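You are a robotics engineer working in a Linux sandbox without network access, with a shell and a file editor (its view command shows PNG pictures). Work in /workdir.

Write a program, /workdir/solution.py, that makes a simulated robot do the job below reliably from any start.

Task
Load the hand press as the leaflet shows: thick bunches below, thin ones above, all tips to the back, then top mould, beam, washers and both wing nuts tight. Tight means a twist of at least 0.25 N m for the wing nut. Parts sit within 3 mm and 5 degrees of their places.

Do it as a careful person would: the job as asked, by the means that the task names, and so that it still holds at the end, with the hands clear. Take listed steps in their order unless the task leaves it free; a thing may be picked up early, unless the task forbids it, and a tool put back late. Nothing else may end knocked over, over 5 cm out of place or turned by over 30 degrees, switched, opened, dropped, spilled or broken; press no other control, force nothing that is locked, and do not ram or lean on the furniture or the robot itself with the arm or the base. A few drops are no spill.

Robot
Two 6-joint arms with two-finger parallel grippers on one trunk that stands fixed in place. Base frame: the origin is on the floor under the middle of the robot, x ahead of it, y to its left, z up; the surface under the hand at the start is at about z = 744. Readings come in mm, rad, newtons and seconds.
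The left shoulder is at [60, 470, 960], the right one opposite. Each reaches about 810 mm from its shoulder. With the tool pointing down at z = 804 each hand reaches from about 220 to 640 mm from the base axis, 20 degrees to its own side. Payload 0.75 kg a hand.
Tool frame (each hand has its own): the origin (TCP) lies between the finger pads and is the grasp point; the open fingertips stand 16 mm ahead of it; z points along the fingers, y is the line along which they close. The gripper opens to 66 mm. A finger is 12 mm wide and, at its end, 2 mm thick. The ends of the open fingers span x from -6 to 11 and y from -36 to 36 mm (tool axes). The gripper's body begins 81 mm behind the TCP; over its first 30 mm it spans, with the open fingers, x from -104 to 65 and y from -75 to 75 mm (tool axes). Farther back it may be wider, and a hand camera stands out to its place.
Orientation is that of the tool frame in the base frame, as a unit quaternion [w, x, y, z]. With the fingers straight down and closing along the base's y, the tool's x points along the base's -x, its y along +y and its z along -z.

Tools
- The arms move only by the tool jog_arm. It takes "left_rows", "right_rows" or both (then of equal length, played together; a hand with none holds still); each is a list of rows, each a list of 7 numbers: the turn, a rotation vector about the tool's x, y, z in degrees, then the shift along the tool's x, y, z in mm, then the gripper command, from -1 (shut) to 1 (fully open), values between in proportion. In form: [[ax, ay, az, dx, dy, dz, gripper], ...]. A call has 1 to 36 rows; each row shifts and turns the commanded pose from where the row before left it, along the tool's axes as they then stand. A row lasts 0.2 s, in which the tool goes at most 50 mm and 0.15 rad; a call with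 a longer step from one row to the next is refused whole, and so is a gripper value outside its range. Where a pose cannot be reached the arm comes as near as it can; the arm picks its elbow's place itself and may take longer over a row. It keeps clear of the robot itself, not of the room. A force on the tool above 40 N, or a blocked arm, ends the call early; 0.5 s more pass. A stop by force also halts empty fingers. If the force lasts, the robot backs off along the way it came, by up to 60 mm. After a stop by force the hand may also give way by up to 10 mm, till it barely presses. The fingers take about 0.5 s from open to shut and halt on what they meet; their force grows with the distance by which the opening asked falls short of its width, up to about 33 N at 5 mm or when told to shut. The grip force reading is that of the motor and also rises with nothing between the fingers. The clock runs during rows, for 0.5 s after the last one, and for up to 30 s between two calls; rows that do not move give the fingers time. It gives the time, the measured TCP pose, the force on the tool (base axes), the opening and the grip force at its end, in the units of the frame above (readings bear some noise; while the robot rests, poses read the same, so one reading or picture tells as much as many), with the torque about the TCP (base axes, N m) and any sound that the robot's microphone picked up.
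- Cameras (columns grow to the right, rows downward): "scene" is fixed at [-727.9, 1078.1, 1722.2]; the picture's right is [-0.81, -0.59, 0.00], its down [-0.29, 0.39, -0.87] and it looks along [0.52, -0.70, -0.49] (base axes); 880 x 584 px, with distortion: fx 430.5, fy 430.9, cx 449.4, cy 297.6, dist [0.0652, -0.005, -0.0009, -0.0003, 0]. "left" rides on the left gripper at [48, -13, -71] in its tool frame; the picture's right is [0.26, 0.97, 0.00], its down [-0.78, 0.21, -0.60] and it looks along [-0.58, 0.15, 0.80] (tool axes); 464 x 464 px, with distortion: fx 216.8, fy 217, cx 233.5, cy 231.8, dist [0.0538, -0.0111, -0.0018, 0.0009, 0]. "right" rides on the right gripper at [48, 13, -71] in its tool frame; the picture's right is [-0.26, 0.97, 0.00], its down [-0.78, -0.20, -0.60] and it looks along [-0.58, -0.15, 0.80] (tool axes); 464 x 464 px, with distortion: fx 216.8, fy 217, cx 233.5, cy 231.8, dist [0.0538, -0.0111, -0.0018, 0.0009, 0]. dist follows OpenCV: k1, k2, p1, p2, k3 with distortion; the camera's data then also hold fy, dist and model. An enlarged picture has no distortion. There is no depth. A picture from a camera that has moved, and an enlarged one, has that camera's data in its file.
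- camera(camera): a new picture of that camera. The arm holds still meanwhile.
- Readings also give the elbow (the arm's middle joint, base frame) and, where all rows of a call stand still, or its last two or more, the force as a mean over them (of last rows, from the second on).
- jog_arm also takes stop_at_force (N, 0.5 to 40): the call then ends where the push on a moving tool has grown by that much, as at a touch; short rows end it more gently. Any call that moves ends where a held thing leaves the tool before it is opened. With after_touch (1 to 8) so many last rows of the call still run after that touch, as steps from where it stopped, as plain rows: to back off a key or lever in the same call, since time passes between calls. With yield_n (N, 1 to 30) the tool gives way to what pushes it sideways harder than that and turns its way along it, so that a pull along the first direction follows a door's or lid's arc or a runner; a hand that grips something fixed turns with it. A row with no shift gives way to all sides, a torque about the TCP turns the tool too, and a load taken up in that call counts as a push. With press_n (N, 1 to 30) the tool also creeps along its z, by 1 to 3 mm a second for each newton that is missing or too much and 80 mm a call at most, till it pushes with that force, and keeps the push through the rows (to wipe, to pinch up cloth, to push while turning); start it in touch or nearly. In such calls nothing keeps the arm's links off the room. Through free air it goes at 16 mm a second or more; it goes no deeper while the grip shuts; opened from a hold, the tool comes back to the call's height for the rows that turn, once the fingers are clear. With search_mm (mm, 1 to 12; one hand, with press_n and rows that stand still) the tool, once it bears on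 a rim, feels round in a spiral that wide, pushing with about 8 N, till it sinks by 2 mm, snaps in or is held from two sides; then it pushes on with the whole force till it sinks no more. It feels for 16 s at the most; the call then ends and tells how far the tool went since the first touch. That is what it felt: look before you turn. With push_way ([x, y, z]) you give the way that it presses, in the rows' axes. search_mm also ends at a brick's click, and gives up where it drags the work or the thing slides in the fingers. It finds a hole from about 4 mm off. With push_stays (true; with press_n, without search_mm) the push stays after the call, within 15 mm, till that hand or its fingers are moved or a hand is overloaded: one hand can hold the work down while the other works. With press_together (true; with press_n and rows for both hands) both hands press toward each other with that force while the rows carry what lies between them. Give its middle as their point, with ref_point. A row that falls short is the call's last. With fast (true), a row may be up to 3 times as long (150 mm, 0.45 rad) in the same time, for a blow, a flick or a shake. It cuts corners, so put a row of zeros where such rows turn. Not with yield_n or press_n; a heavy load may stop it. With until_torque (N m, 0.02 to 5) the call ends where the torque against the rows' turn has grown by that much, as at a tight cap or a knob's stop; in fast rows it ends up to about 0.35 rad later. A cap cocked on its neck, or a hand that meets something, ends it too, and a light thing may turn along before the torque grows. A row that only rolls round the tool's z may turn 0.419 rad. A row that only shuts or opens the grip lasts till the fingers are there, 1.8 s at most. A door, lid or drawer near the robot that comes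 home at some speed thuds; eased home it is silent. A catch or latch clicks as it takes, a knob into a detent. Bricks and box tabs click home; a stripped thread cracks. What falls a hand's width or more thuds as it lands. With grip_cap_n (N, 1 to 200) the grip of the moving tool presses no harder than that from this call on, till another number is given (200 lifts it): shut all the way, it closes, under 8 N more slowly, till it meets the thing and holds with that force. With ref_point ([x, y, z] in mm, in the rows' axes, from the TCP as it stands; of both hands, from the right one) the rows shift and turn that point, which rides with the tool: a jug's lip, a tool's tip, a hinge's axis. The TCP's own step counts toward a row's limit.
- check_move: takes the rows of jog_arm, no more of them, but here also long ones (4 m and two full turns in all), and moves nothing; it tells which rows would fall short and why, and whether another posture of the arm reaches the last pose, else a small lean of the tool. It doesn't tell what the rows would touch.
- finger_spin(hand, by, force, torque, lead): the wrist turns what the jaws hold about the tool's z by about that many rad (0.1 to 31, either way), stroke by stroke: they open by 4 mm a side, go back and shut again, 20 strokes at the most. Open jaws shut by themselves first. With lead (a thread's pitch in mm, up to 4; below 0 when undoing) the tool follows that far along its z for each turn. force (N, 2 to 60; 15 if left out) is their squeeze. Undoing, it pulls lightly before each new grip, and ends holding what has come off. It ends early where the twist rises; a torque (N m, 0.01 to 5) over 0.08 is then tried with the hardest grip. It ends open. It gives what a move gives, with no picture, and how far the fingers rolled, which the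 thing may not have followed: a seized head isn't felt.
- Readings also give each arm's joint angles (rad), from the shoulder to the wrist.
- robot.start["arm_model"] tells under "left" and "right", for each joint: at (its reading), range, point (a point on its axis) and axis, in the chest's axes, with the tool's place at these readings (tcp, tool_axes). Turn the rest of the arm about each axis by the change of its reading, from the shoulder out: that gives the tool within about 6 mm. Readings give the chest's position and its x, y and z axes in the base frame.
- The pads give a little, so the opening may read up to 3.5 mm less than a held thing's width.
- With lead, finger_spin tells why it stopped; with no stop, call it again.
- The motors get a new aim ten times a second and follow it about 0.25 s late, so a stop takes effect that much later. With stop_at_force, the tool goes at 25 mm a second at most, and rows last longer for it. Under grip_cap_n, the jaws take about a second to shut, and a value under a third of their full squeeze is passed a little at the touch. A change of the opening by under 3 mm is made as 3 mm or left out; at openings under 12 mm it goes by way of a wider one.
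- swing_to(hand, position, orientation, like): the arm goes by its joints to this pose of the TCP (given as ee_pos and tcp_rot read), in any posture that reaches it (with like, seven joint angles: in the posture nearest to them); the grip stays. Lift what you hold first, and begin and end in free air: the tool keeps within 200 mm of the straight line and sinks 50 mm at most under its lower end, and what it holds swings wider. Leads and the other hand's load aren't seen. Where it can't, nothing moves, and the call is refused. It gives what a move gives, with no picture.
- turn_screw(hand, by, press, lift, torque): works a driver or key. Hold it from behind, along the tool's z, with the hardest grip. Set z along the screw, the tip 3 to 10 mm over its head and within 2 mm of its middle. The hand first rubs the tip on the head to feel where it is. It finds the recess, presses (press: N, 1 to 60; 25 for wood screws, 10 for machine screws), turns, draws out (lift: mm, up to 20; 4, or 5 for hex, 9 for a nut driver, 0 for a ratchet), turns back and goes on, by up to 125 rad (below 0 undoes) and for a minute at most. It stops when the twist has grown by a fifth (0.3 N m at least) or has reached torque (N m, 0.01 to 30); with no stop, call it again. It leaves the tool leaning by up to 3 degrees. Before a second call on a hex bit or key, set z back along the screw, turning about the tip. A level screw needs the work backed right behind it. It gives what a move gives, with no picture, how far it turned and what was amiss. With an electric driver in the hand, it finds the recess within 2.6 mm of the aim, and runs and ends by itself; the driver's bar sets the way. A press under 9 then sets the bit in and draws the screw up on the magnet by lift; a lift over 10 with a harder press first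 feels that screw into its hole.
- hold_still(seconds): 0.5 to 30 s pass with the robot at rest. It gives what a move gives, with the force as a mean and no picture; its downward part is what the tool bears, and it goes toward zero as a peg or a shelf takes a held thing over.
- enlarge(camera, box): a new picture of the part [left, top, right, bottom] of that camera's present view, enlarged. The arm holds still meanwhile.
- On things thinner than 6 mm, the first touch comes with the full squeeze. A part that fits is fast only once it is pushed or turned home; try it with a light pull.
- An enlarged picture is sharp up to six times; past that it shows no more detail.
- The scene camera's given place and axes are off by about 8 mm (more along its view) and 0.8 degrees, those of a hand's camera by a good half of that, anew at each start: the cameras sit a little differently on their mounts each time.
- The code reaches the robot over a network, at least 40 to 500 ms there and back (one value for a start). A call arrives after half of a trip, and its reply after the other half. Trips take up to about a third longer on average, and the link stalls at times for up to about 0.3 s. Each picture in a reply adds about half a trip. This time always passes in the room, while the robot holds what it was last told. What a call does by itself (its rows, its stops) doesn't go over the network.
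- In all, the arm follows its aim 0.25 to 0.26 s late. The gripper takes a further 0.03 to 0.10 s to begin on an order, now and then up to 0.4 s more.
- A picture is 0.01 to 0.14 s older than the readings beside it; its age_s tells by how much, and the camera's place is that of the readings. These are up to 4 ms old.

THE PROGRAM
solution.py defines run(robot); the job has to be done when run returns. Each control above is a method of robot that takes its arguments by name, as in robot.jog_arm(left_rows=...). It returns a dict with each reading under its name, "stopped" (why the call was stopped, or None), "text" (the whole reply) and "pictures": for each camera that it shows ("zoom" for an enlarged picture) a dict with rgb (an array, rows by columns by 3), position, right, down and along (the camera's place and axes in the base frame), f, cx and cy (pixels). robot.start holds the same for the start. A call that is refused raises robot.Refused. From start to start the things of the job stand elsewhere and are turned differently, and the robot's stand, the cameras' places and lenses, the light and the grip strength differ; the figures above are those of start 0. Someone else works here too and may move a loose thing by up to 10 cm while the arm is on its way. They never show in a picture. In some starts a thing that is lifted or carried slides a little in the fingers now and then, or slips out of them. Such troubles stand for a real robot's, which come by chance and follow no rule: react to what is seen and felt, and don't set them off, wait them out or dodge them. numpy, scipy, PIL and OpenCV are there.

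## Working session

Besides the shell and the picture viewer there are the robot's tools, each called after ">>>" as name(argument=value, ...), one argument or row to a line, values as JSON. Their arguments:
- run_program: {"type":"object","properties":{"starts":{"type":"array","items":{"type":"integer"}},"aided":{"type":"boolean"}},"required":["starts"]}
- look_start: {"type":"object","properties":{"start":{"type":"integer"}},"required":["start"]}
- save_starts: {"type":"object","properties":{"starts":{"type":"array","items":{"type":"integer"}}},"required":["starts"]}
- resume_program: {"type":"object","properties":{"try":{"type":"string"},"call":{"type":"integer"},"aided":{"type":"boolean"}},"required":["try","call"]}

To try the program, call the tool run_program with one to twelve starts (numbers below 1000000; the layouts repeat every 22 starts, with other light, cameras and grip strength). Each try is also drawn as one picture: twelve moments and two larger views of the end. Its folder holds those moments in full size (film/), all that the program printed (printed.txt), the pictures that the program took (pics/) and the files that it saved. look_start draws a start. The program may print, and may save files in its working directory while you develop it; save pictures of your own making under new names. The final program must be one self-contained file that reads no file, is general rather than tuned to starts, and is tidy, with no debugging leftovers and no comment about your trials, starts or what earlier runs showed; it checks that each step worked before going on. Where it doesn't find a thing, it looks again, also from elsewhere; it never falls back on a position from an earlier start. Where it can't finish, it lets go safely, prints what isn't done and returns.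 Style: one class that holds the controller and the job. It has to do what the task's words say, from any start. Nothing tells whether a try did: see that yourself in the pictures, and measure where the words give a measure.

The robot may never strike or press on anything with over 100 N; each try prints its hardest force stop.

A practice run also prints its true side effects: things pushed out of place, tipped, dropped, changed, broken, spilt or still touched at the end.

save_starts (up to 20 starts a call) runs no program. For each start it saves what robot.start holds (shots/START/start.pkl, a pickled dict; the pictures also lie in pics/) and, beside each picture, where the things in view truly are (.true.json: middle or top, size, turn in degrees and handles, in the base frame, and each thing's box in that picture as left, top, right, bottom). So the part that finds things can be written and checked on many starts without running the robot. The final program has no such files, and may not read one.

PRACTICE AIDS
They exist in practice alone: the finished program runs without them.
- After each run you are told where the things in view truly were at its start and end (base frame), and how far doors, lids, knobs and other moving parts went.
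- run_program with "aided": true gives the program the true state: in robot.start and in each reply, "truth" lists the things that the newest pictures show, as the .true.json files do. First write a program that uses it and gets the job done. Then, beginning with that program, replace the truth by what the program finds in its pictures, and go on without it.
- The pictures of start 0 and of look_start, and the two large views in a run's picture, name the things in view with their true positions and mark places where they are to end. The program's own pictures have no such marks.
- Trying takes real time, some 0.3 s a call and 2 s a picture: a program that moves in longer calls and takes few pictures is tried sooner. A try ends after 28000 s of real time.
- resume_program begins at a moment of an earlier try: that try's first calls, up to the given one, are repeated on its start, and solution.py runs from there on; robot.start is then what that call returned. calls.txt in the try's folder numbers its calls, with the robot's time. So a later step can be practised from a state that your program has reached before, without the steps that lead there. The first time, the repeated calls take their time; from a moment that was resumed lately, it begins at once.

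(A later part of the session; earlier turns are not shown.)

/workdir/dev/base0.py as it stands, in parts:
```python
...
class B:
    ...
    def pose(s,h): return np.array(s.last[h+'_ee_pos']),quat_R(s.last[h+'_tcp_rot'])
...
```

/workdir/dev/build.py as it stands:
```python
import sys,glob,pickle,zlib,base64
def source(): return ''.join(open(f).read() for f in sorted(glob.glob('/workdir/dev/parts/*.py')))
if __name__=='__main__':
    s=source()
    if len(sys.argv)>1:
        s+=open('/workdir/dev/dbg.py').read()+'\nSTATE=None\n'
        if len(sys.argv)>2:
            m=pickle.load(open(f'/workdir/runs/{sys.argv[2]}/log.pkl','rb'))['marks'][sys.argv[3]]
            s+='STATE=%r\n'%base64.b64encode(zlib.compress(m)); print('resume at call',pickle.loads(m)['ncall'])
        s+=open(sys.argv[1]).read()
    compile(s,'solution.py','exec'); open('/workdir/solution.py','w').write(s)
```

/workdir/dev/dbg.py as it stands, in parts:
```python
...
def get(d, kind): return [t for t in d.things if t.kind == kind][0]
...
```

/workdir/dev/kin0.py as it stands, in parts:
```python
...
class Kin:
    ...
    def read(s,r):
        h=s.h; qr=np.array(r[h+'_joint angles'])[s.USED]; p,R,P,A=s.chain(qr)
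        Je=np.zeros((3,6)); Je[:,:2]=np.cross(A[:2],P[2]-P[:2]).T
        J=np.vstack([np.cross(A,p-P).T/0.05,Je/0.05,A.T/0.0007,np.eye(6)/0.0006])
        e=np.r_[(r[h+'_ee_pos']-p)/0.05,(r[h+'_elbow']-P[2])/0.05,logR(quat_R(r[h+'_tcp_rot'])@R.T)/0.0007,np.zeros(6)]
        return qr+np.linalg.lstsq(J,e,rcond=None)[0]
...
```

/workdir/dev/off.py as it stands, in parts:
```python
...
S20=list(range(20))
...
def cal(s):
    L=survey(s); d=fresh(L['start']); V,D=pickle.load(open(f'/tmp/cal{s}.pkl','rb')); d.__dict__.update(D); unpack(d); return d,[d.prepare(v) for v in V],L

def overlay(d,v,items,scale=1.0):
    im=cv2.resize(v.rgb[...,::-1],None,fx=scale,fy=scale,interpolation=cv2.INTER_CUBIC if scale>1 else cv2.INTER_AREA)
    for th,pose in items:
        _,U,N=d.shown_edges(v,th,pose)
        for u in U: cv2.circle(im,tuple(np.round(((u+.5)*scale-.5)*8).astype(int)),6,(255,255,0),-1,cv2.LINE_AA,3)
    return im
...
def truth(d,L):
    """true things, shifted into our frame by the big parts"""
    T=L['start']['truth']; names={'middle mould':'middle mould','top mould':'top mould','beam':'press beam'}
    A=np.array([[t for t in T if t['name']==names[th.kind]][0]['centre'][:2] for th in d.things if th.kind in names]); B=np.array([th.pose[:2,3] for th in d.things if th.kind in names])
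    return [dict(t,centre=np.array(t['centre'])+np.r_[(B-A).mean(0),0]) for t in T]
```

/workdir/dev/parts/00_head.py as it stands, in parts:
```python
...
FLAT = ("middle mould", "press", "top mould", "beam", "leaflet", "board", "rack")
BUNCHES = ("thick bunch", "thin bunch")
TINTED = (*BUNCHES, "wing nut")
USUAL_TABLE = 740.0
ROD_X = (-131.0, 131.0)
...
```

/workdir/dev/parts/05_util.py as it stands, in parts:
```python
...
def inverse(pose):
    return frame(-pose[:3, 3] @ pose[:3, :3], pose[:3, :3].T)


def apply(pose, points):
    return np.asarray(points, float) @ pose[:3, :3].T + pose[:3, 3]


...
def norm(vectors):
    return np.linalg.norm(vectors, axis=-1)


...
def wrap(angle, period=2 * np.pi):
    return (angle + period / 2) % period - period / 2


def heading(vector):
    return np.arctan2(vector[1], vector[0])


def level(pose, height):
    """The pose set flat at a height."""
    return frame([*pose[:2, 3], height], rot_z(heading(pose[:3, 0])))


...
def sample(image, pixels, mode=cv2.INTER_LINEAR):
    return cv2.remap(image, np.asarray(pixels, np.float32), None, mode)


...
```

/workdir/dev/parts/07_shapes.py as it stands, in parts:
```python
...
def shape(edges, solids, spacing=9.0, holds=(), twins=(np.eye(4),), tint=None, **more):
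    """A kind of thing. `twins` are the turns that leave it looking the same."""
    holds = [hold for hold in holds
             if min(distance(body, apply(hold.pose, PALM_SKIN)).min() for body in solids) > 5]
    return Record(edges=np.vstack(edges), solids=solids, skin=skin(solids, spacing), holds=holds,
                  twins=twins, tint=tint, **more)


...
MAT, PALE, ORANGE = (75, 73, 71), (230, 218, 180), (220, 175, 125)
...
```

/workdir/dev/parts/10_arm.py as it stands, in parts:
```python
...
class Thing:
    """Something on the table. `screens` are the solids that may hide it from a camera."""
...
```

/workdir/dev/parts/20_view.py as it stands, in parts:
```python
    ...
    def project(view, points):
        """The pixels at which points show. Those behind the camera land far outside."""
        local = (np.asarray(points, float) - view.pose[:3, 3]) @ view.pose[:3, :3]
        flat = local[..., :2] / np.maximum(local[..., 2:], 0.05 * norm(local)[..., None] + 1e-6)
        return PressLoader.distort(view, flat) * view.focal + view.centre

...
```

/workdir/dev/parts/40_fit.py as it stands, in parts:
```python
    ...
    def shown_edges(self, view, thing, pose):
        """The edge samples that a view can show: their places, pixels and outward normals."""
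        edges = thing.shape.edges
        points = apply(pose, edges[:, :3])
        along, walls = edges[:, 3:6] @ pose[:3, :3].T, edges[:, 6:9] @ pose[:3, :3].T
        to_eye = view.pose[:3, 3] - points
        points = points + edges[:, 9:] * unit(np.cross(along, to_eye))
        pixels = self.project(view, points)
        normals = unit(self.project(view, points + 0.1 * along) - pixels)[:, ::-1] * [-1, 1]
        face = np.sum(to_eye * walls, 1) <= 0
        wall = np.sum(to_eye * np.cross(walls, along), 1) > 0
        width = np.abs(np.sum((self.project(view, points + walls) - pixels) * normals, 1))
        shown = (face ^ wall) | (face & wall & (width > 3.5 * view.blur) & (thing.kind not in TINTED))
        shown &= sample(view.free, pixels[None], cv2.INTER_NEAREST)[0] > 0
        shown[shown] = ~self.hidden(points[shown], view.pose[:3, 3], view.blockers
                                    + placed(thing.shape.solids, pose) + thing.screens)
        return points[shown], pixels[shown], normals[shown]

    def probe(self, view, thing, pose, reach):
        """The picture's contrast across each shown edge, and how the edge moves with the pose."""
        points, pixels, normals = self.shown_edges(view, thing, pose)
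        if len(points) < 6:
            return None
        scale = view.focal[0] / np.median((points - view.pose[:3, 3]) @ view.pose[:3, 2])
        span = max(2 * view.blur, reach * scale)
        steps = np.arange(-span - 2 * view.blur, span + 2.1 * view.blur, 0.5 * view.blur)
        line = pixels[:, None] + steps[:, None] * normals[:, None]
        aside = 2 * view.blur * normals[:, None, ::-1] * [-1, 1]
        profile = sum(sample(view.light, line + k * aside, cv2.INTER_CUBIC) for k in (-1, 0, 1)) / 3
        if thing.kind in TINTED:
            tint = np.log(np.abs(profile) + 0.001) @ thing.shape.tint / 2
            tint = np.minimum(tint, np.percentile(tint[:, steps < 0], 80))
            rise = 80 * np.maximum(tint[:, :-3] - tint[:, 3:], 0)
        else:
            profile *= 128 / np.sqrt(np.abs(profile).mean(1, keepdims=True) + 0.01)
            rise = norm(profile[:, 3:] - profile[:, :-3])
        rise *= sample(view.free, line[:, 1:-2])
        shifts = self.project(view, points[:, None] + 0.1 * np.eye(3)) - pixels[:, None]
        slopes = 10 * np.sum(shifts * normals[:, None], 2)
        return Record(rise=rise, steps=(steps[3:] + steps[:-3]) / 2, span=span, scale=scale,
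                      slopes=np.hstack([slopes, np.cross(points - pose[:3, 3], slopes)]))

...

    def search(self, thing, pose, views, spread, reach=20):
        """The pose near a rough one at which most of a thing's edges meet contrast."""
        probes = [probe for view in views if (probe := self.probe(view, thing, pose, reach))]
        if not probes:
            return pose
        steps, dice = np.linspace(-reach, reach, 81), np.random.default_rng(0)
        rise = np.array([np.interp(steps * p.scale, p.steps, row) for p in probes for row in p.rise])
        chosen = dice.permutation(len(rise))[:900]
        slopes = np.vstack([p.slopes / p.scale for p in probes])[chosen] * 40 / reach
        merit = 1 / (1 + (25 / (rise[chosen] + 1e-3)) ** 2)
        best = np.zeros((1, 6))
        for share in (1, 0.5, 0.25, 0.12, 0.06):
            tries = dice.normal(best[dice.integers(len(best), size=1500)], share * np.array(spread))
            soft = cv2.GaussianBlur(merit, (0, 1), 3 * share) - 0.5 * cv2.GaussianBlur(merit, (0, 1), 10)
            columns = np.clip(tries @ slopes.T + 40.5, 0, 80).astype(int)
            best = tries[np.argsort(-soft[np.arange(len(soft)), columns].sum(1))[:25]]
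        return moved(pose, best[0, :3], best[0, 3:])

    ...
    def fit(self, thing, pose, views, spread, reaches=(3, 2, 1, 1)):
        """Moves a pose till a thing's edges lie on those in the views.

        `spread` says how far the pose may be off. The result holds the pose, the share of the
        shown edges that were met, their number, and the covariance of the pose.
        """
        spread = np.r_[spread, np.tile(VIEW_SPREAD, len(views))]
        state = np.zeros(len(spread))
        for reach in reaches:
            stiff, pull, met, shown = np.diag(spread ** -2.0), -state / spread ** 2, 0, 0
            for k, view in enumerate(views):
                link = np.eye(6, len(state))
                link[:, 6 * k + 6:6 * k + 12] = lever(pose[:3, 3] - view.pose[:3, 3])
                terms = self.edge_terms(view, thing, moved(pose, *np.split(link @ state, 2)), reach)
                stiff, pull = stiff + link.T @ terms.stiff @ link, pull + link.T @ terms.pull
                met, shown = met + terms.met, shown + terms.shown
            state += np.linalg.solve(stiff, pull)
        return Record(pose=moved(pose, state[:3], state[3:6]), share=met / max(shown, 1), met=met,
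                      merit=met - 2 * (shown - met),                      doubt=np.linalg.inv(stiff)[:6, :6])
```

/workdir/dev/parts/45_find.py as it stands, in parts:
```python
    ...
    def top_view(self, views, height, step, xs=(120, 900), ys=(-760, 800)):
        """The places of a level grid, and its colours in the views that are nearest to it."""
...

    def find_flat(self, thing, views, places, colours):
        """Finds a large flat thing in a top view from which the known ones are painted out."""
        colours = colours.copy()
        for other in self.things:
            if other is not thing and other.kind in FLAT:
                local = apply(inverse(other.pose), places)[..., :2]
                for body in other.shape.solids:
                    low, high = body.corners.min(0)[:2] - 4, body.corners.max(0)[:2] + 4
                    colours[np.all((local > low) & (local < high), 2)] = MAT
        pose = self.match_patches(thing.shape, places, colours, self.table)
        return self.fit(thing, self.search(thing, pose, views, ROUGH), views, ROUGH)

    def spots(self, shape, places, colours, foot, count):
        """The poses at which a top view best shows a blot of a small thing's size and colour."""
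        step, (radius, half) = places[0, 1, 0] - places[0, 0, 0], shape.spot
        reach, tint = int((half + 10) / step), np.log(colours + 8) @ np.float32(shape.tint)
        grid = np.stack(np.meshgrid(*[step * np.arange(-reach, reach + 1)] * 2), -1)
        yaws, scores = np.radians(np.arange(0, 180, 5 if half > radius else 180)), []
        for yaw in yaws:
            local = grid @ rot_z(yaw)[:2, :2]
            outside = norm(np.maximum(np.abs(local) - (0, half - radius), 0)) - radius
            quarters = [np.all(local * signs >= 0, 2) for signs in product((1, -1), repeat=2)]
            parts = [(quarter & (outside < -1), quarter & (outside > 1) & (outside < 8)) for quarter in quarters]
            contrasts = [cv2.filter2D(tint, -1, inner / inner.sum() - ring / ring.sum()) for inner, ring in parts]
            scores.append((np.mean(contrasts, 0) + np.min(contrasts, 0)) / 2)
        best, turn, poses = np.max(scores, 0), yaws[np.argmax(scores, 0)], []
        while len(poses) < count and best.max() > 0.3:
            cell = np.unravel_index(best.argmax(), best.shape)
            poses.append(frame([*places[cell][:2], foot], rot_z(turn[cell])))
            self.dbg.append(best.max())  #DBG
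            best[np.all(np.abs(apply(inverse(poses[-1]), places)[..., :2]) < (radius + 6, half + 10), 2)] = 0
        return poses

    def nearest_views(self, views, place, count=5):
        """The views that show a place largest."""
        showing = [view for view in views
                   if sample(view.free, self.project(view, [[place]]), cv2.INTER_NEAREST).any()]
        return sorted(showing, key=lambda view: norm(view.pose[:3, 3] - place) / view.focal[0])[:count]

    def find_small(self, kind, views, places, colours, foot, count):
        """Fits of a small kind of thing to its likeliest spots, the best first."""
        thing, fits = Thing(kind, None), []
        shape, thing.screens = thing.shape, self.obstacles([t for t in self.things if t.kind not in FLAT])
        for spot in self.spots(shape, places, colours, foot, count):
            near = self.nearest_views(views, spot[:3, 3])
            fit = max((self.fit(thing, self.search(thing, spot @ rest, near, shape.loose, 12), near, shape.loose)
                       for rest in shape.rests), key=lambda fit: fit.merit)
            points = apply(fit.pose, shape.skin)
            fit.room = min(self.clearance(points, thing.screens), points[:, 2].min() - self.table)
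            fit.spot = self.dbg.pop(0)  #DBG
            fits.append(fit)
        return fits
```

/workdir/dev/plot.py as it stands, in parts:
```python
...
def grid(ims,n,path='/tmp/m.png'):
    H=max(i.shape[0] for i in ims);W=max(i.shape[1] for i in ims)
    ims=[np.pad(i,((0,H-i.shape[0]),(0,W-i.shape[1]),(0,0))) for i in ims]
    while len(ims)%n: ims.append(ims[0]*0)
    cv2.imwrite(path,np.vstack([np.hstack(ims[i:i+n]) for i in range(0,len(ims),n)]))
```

View /tmp/m.png

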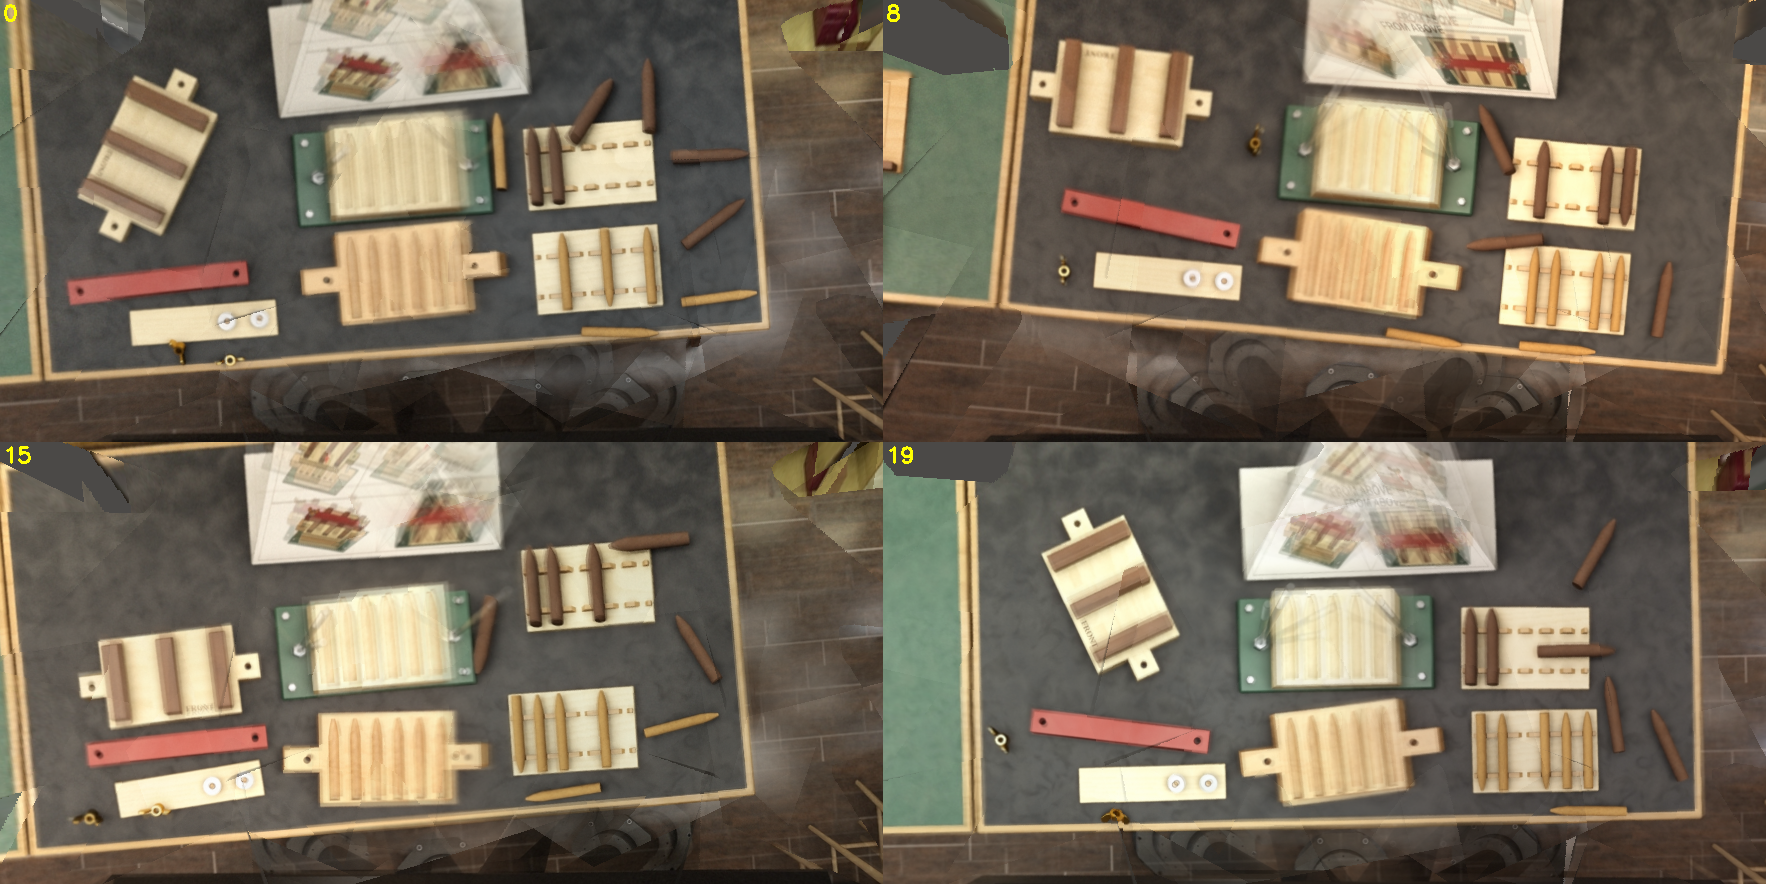

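```bash
cd /workdir/dev && python3 - <<'E'
import re
p='parts/40_fit.py'; s=open(p).read()
a=s.index("        if thing.kind in TINTED:"); b=s.index("        rise *= sample(view.free, line[:, 1:-2])")
s=s[:a]+"""        profile *= 128 / np.sqrt(np.abs(profile).mean(1, keepdims=True) + 0.01)
        rise = norm(profile[:, 3:] - profile[:, :-3]) * sample(view.free, line[:, 1:-2])
"""+s[s.index("\n",b)+1:]
s=s.replace(" & (thing.kind not in TINTED))",")")
s=s.replace("merit=met - 2 * (shown - met),                      doubt","merit=met - 2 * (shown - met), doubt")
open(p,'w').write(s)
p='parts/00_head.py'; s=open(p).read(); s=s.replace('TINTED = (*BUNCHES, "wing nut")\n',''); open(p,'w').write(s)
E
cat > c12.py <<'E'
from off import *
from multiprocessing import Pool
cv2.setNumThreads(1)
def one(s):
    d,V,L=cal(s); T=truth(d,L); t0=time.time(); P,C=d.top_view(V,d.table+14,2.); out=[]; d.dbg=[]; M=[]; ims=[]
    for k in ('thick bunch','thin bunch'):
        F=d.find_small(k,V,P,C,d.table+4,12); used=[]
        for t in T:
            if t['name']==k: f=min(F,key=lambda f:norm(t['centre']-f.pose[:3,3])); M.append((t,f)); used.append(id(f))
    A=np.array([t['centre'] for t,f in M]); B=np.array([f.pose[:3,3] for t,f in M]); w=np.ones(len(A))
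    for _ in range(5):
        a,b=w@A/w.sum(),w@B/w.sum(); R=Rotation.align_vectors(B-b,A-a,w)[0]; E=B-b-R.apply(A-a); w=1/(1+norm(E)**2)
    for (t,f),e in zip(M,E):
        an=np.degrees(wrap(heading(f.pose[:,1])-np.radians(t['yaw'])))
        out.append([s,*(e@f.pose[:3,:3]),an,f.share,f.spot])
        if norm(e)>5 or abs(an)>3:
            v=d.nearest_views(V,t['centre'])[0]; u=d.project(v,t['centre']); im=cv2.getRectSubPix(overlay(d,v,[(Thing(t['name'],None),f.pose)],2),(220,220),tuple(u*2)); cv2.putText(im,'%d %.0f %.0f'%(s,norm(e),an),(3,20),0,.6,(0,255,255),2); ims.append(im)
    return ims,out
with Pool(2) as p: R=p.map(one,list(map(int,sys.argv[1:])) or S20,1)
ims=sum([r[0] for r in R],[]); O=np.array(sum([r[1] for r in R],[]))
print(len(O),len(ims)); print(np.percentile(np.abs(O[:,1:5]),[50,90,97],axis=0)); print(np.percentile(O[:,5:],[0,3,10,50],axis=0).T)
if ims: grid(ims[:32],8)
E
time python3 c12.py
```

```text
240 32
[[  0.42   0.51   0.59   0.41]
 [  1.55   2.71   3.28   1.19]
 [  6.18   5.54   5.65 175.83]]
[[0.39 0.54 0.64 0.86]
 [0.63 0.75 0.83 0.96]]
real	1m6.186s
user	2m6.633s
sys	0m3.890s
```

View /tmp/m.png

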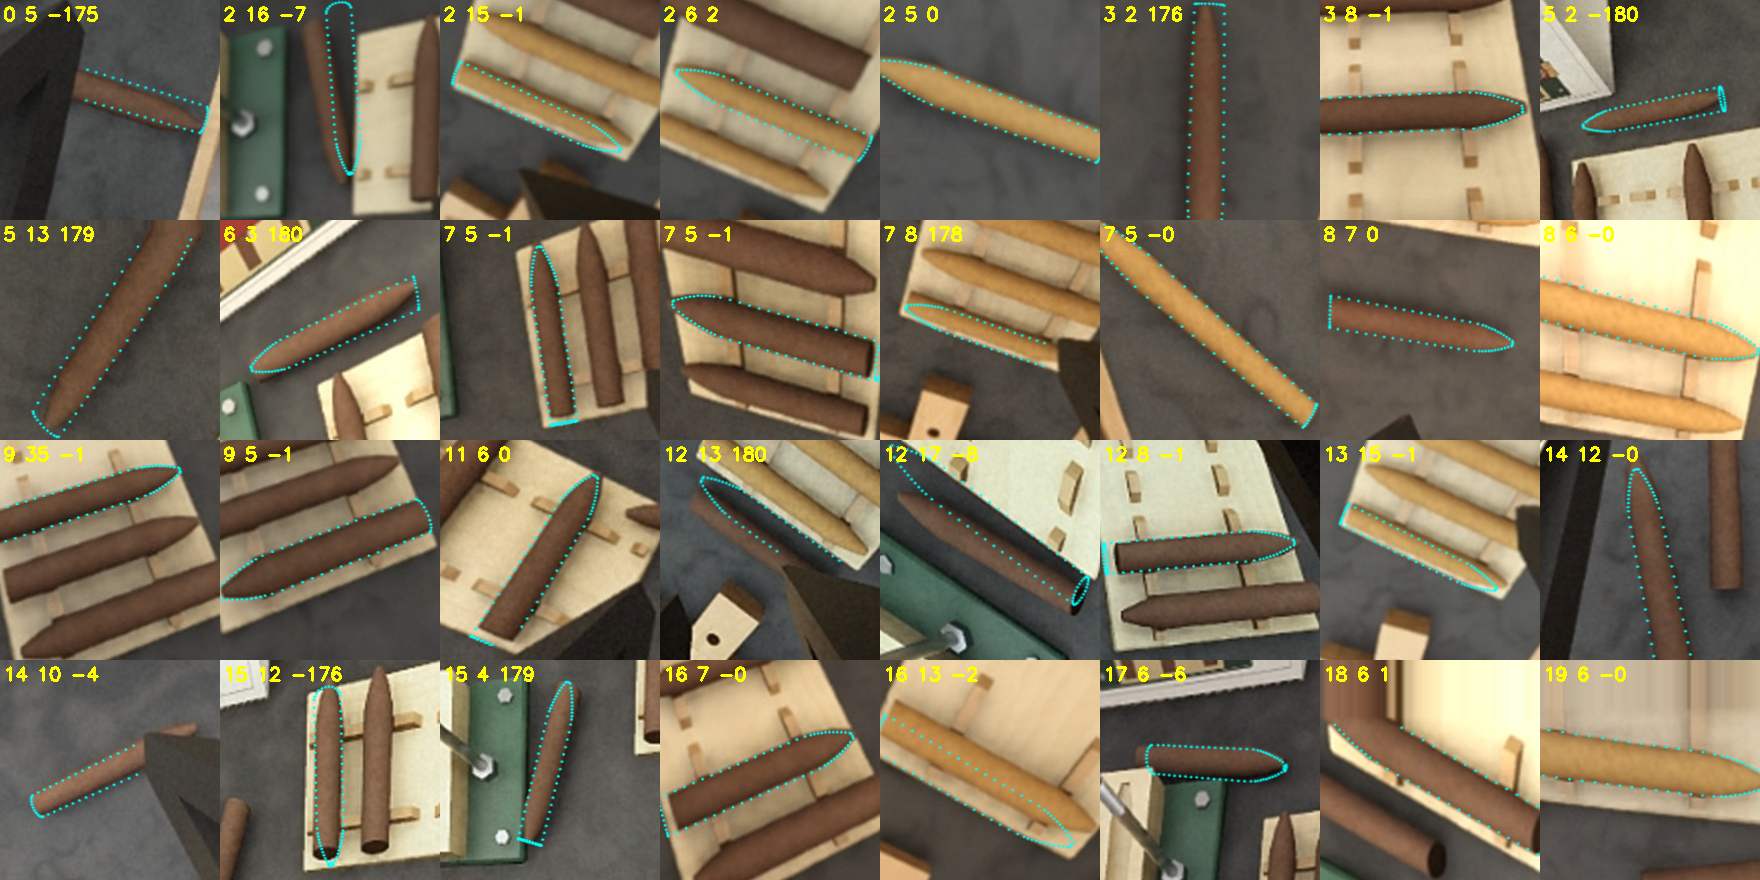

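```bash
cd /workdir/dev && python3 - <<'E'
p='parts/40_fit.py'; s=open(p).read()
a=s.index("        steps = np.arange(-span - 2"); b=s.index("    def search(")
s=s[:a]+'''        steps = np.arange(-span - 3 * view.blur, span + 3.1 * view.blur, 0.5 * view.blur)
        line = pixels[:, None] + steps[:, None] * normals[:, None]
        aside = 2 * view.blur * normals[:, None, ::-1] * [-1, 1]
        profile = np.abs(sum(sample(view.light, line + k * aside, cv2.INTER_CUBIC) for k in (-1, 0, 1))) / 3
        tone = 128 * profile / np.sqrt(profile.mean(1, keepdims=True) + 0.01)
        change, trust = tone[:, 6:-3] - tone[:, 3:-6], sample(view.free, line[:, 4:-5]).astype(float)
        if thing.shape.tint:
            tint = np.log(profile + 0.001) @ thing.shape.tint / 2
            inner, outer, own = tint[:, :-9], tint[:, 9:], np.percentile(tint[:, steps < 0], 80)
            trust *= np.clip((inner - outer) / 0.35, 0, 1) * np.clip(2 - (own - inner) / 0.35, 0, 1)
            change = GAIN * change - (GAIN - 1) * change.mean(2, keepdims=True)
        shifts = self.project(view, points[:, None] + 0.1 * np.eye(3)) - pixels[:, None]
        slopes = 10 * np.sum(shifts * normals[:, None], 2)
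        return Record(rise=norm(change), trust=trust, steps=(steps[9:] + steps[:-9]) / 2, span=span, scale=scale,
                      slopes=np.hstack([slopes, np.cross(points - pose[:3, 3], slopes)]))

    @staticmethod
    def nearest_edges(probe):
        """How far from each sample the picture has an edge, and whether it has one."""
        rise, steps, inner, trust = probe.rise, probe.steps, probe.rise[:, 1:-1], probe.trust[:, 1:-1]
        peaks = (inner >= rise[:, :-2]) & (inner >= rise[:, 2:]) & (inner > 9) & (trust > 0.3)
        best = 1 + np.argmax(peaks * trust * np.sqrt(inner) * np.exp(-(steps[1:-1] / probe.span) ** 2 / 2), 1)
        before, top, after = (rise[np.arange(len(best)), best + k] for k in (-1, 0, 1))
        fine = (steps[1] - steps[0]) / 2 * (before - after) / np.minimum(before - 2 * top + after, -1e-3)
        return np.where(peaks.any(1), steps[best] + fine, 0), peaks.any(1)

'''+s[b:]
s=s.replace('''        rise = np.array([np.interp(steps * p.scale, p.steps, row) for p in probes for row in p.rise])
        chosen = dice.permutation(len(rise))[:900]
        slopes = np.vstack([p.slopes / p.scale for p in probes])[chosen] * 40 / reach
        merit = 1 / (1 + (25 / (rise[chosen] + 1e-3)) ** 2)
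''','''        merit = np.array([np.interp(steps * p.scale, p.steps, row) for p in probes
                          for row in p.trust / (1 + (25 / (p.rise + 1e-3)) ** 2)])
        chosen = dice.permutation(len(merit))[:900]
        merit, slopes = merit[chosen], np.vstack([p.slopes / p.scale for p in probes])[chosen] * 40 / reach
''')
open(p,'w').write(s)
p='parts/00_head.py'; s=open(p).read(); s=s.replace('USUAL_TABLE =','import os; GAIN=float(os.environ.get("G",2))  #DBG\nUSUAL_TABLE ='); open(p,'w').write(s)
E
G=1 python3 c12.py; G=3 python3 c12.py
```

```text
240 43
[[0.44 0.63 0.82 0.34]
 [1.9  4.16 4.52 1.13]
 [3.19 7.62 7.99 2.62]]
[[0.32 0.41 0.49 0.67]
 [0.63 0.75 0.83 0.96]]
240 44
[[0.43 0.71 0.86 0.32]
 [1.23 4.32 4.05 1.  ]
 [3.25 6.99 6.46 2.74]]
[[0.38 0.43 0.51 0.68]
 [0.63 0.75 0.83 0.96]]
```

View /tmp/m.png

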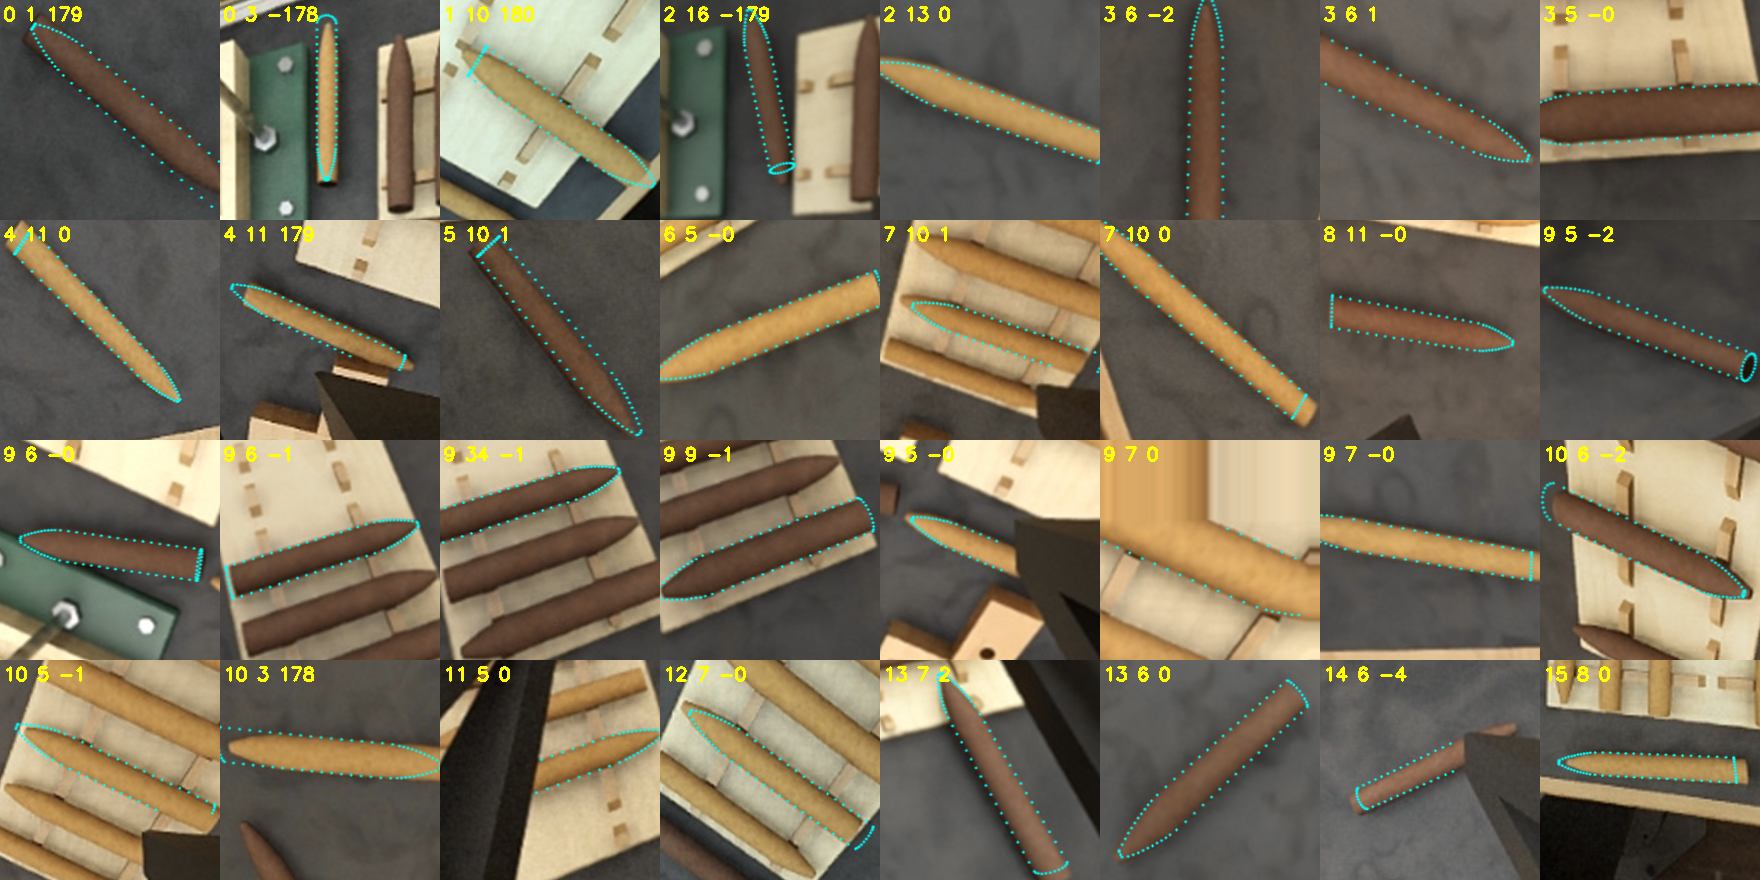

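```bash
cd /workdir/dev && python3 - <<'E'
p='parts/40_fit.py'; s=open(p).read()
s=s.replace('''        shown = (face ^ wall) | (face & wall & (width > 3.5 * view.blur))
''','''        normals[~face] *= -1
        shown = (face ^ wall) | (face & wall & (width > 3.5 * view.blur) & (not thing.shape.tint))
''')
open(p,'w').write(s)
E
G=1 python3 c12.py; G=3 python3 c12.py
```

```text
240 13
[[0.38 0.4  0.53 0.35]
 [1.18 1.29 2.49 1.1 ]
 [2.08 2.58 4.21 2.32]]
[[0.35 0.49 0.59 0.82]
 [0.63 0.75 0.83 0.96]]
240 5
[[0.34 0.43 0.53 0.33]
 [1.03 1.26 2.37 0.98]
 [1.56 2.26 3.27 1.58]]
[[0.45 0.55 0.66 0.84]
 [0.63 0.75 0.83 0.96]]
```

View /tmp/m.png

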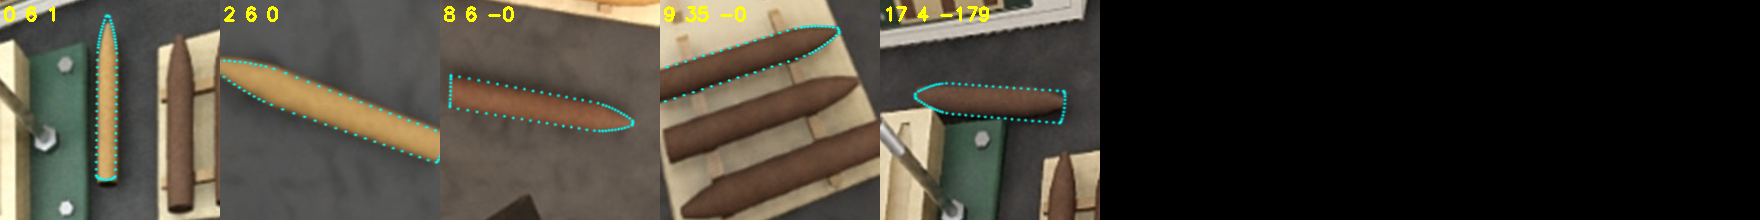

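```bash
cd /workdir/dev && sed -i '/GAIN=float/d' parts/00_head.py && sed -i 's/change = GAIN \* change - (GAIN - 1) \* change/change = 3 * change - 2 * change/' parts/40_fit.py && cat > c14.py <<'E'
from off import *
from multiprocessing import Pool
cv2.setNumThreads(1)
def one(s):
    d,V,L=cal(s); P,C=d.top_view(V,d.table+14,2.); d.dbg=[]; ims=[]
    for k,foot in (('washer',16),('wing nut',1)):
        t0=time.time(); F=d.find_small(k,V,P,C,d.table+foot,5)
        F.sort(key=lambda f:-f.merit)
        for f in F[:3]:
            c=f.pose[:3,3]+Z*(8 if foot<5 else 0); v=d.nearest_views(V,c)[0]; u=d.project(v,c); im=cv2.getRectSubPix(overlay(d,v,[(Thing(k,None),f.pose)],2),(100,100),tuple(u*2)); cv2.putText(im,'%d %.1f %.2f %d'%(s,f.spot,f.share,f.met),(1,10),0,.35,(0,255,0),1); ims.append(im)
        ims+=[np.zeros((100,100,3),np.uint8)]*(3-len(F[:3]))
    return ims
with Pool(2) as p: R=p.map(one,list(map(int,sys.argv[1:])) or S20,1)
grid(sum(R,[]),18)
E
time python3 c14.py
```

```text
multiprocessing.pool.RemoteTraceback: 
"""
Traceback (most recent call last):
  File "/workdir/dev/c14.py", line 10, in one
    c=f.pose[:3,3]+Z*(8 if foot<5 else 0); v=d.nearest_views(V,c)[0]; u=d.project(v,c); im=cv2.getRectSubPix(overlay(d,v,[(Thing(k,None),f.pose)],2),(100,100),tuple(u*2)); cv2.putText(im,'%d %.1f %.2f %d'%(s,f.spot,f.share,f.met),(1,10),0,.35,(0,255,0),1); ims.append(im)
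                                             ~~~~~~~~~~~~~~~~~~~~^^^
IndexError: list index out of range
"""

The above exception was the direct cause of the following exception:

Traceback (most recent call last):
  File "/workdir/dev/c14.py", line 13, in <module>
    with Pool(2) as p: R=p.map(one,list(map(int,sys.argv[1:])) or S20,1)
                         ~~~~~^^^^^^^^^^^^^^^^^^^^^^^^^^^^^^^^^^^^^^^^^^
IndexError: list index out of range

real	0m45.736s
user	1m27.728s
sys	0m1.808s
```

View /tmp/m.png

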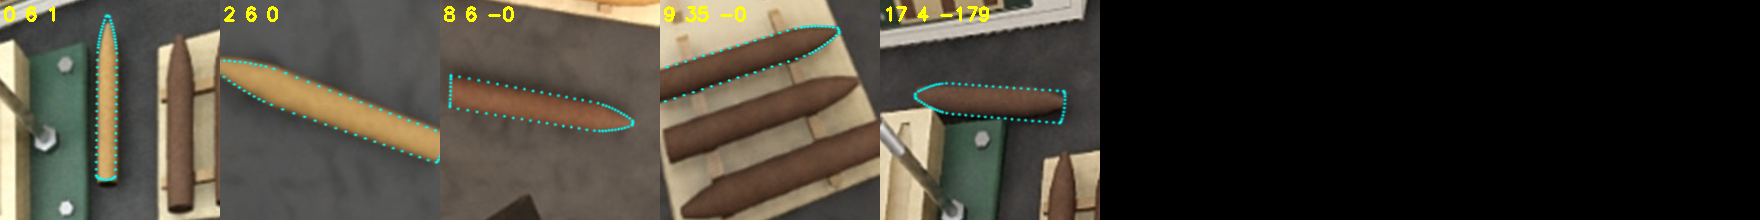

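```bash
cd /workdir/dev && python3 - <<'E'
p='parts/45_find.py'; s=open(p).read()
s=s.replace('''        best, turn, poses = np.max(scores, 0), yaws[np.argmax(scores, 0)], []
''','''        best, turn, poses = np.max(scores, 0) * open_, yaws[np.argmax(scores, 0)], []
''').replace("def spots(self, shape, places, colours, foot, count)","def spots(self, shape, places, colours, open_, foot, count)")
s=s.replace('''        for spot in self.spots(shape, places, colours, foot, count):
''','''        open_ = np.all(np.abs(apply(inverse(self.press.pose), places)[..., :2]) < BENCH, 2)
        open_ &= ~self.covered(places, [t for t in self.things if t.kind not in ("rack", "board")], -4)
        for spot in self.spots(shape, places, colours, open_, foot, count):
''')
a=s.index("        colours = colours.copy()"); b=s.index("        pose = self.match_patches")
s=s[:a]+'''        others = [other for other in self.things if other is not thing and other.kind in FLAT]
        colours = np.where(self.covered(places, others, 4)[..., None], np.float32(MAT), colours)
'''+s[b:]
s=s.replace('''    def find_flat(''','''    @staticmethod
    def covered(places, things, margin):
        """Which places of a top view lie under these things."""
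        covered = np.zeros(places.shape[:2], bool)
        for thing in things:
            local = apply(inverse(level(thing.pose, 0)), places)[..., :2]
            for body in thing.shape.solids:
                low, high = body.corners.min(0)[:2] - margin, body.corners.max(0)[:2] + margin
                covered |= np.all((local > low) & (local < high), 2)
        return covered

    def find_flat(''')
open(p,'w').write(s)
p='parts/00_head.py'; s=open(p).read(); s=s.replace('USUAL_TABLE =','BENCH = (690, 390)\nUSUAL_TABLE ='); open(p,'w').write(s)
E
sed -i 's/v=d.nearest_views(V,c)\[0\]/v=(d.nearest_views(V,c)+V)[0]/' c14.py; time python3 c14.py
```

```text
real	0m58.424s
user	1m53.075s
sys	0m1.963s
```

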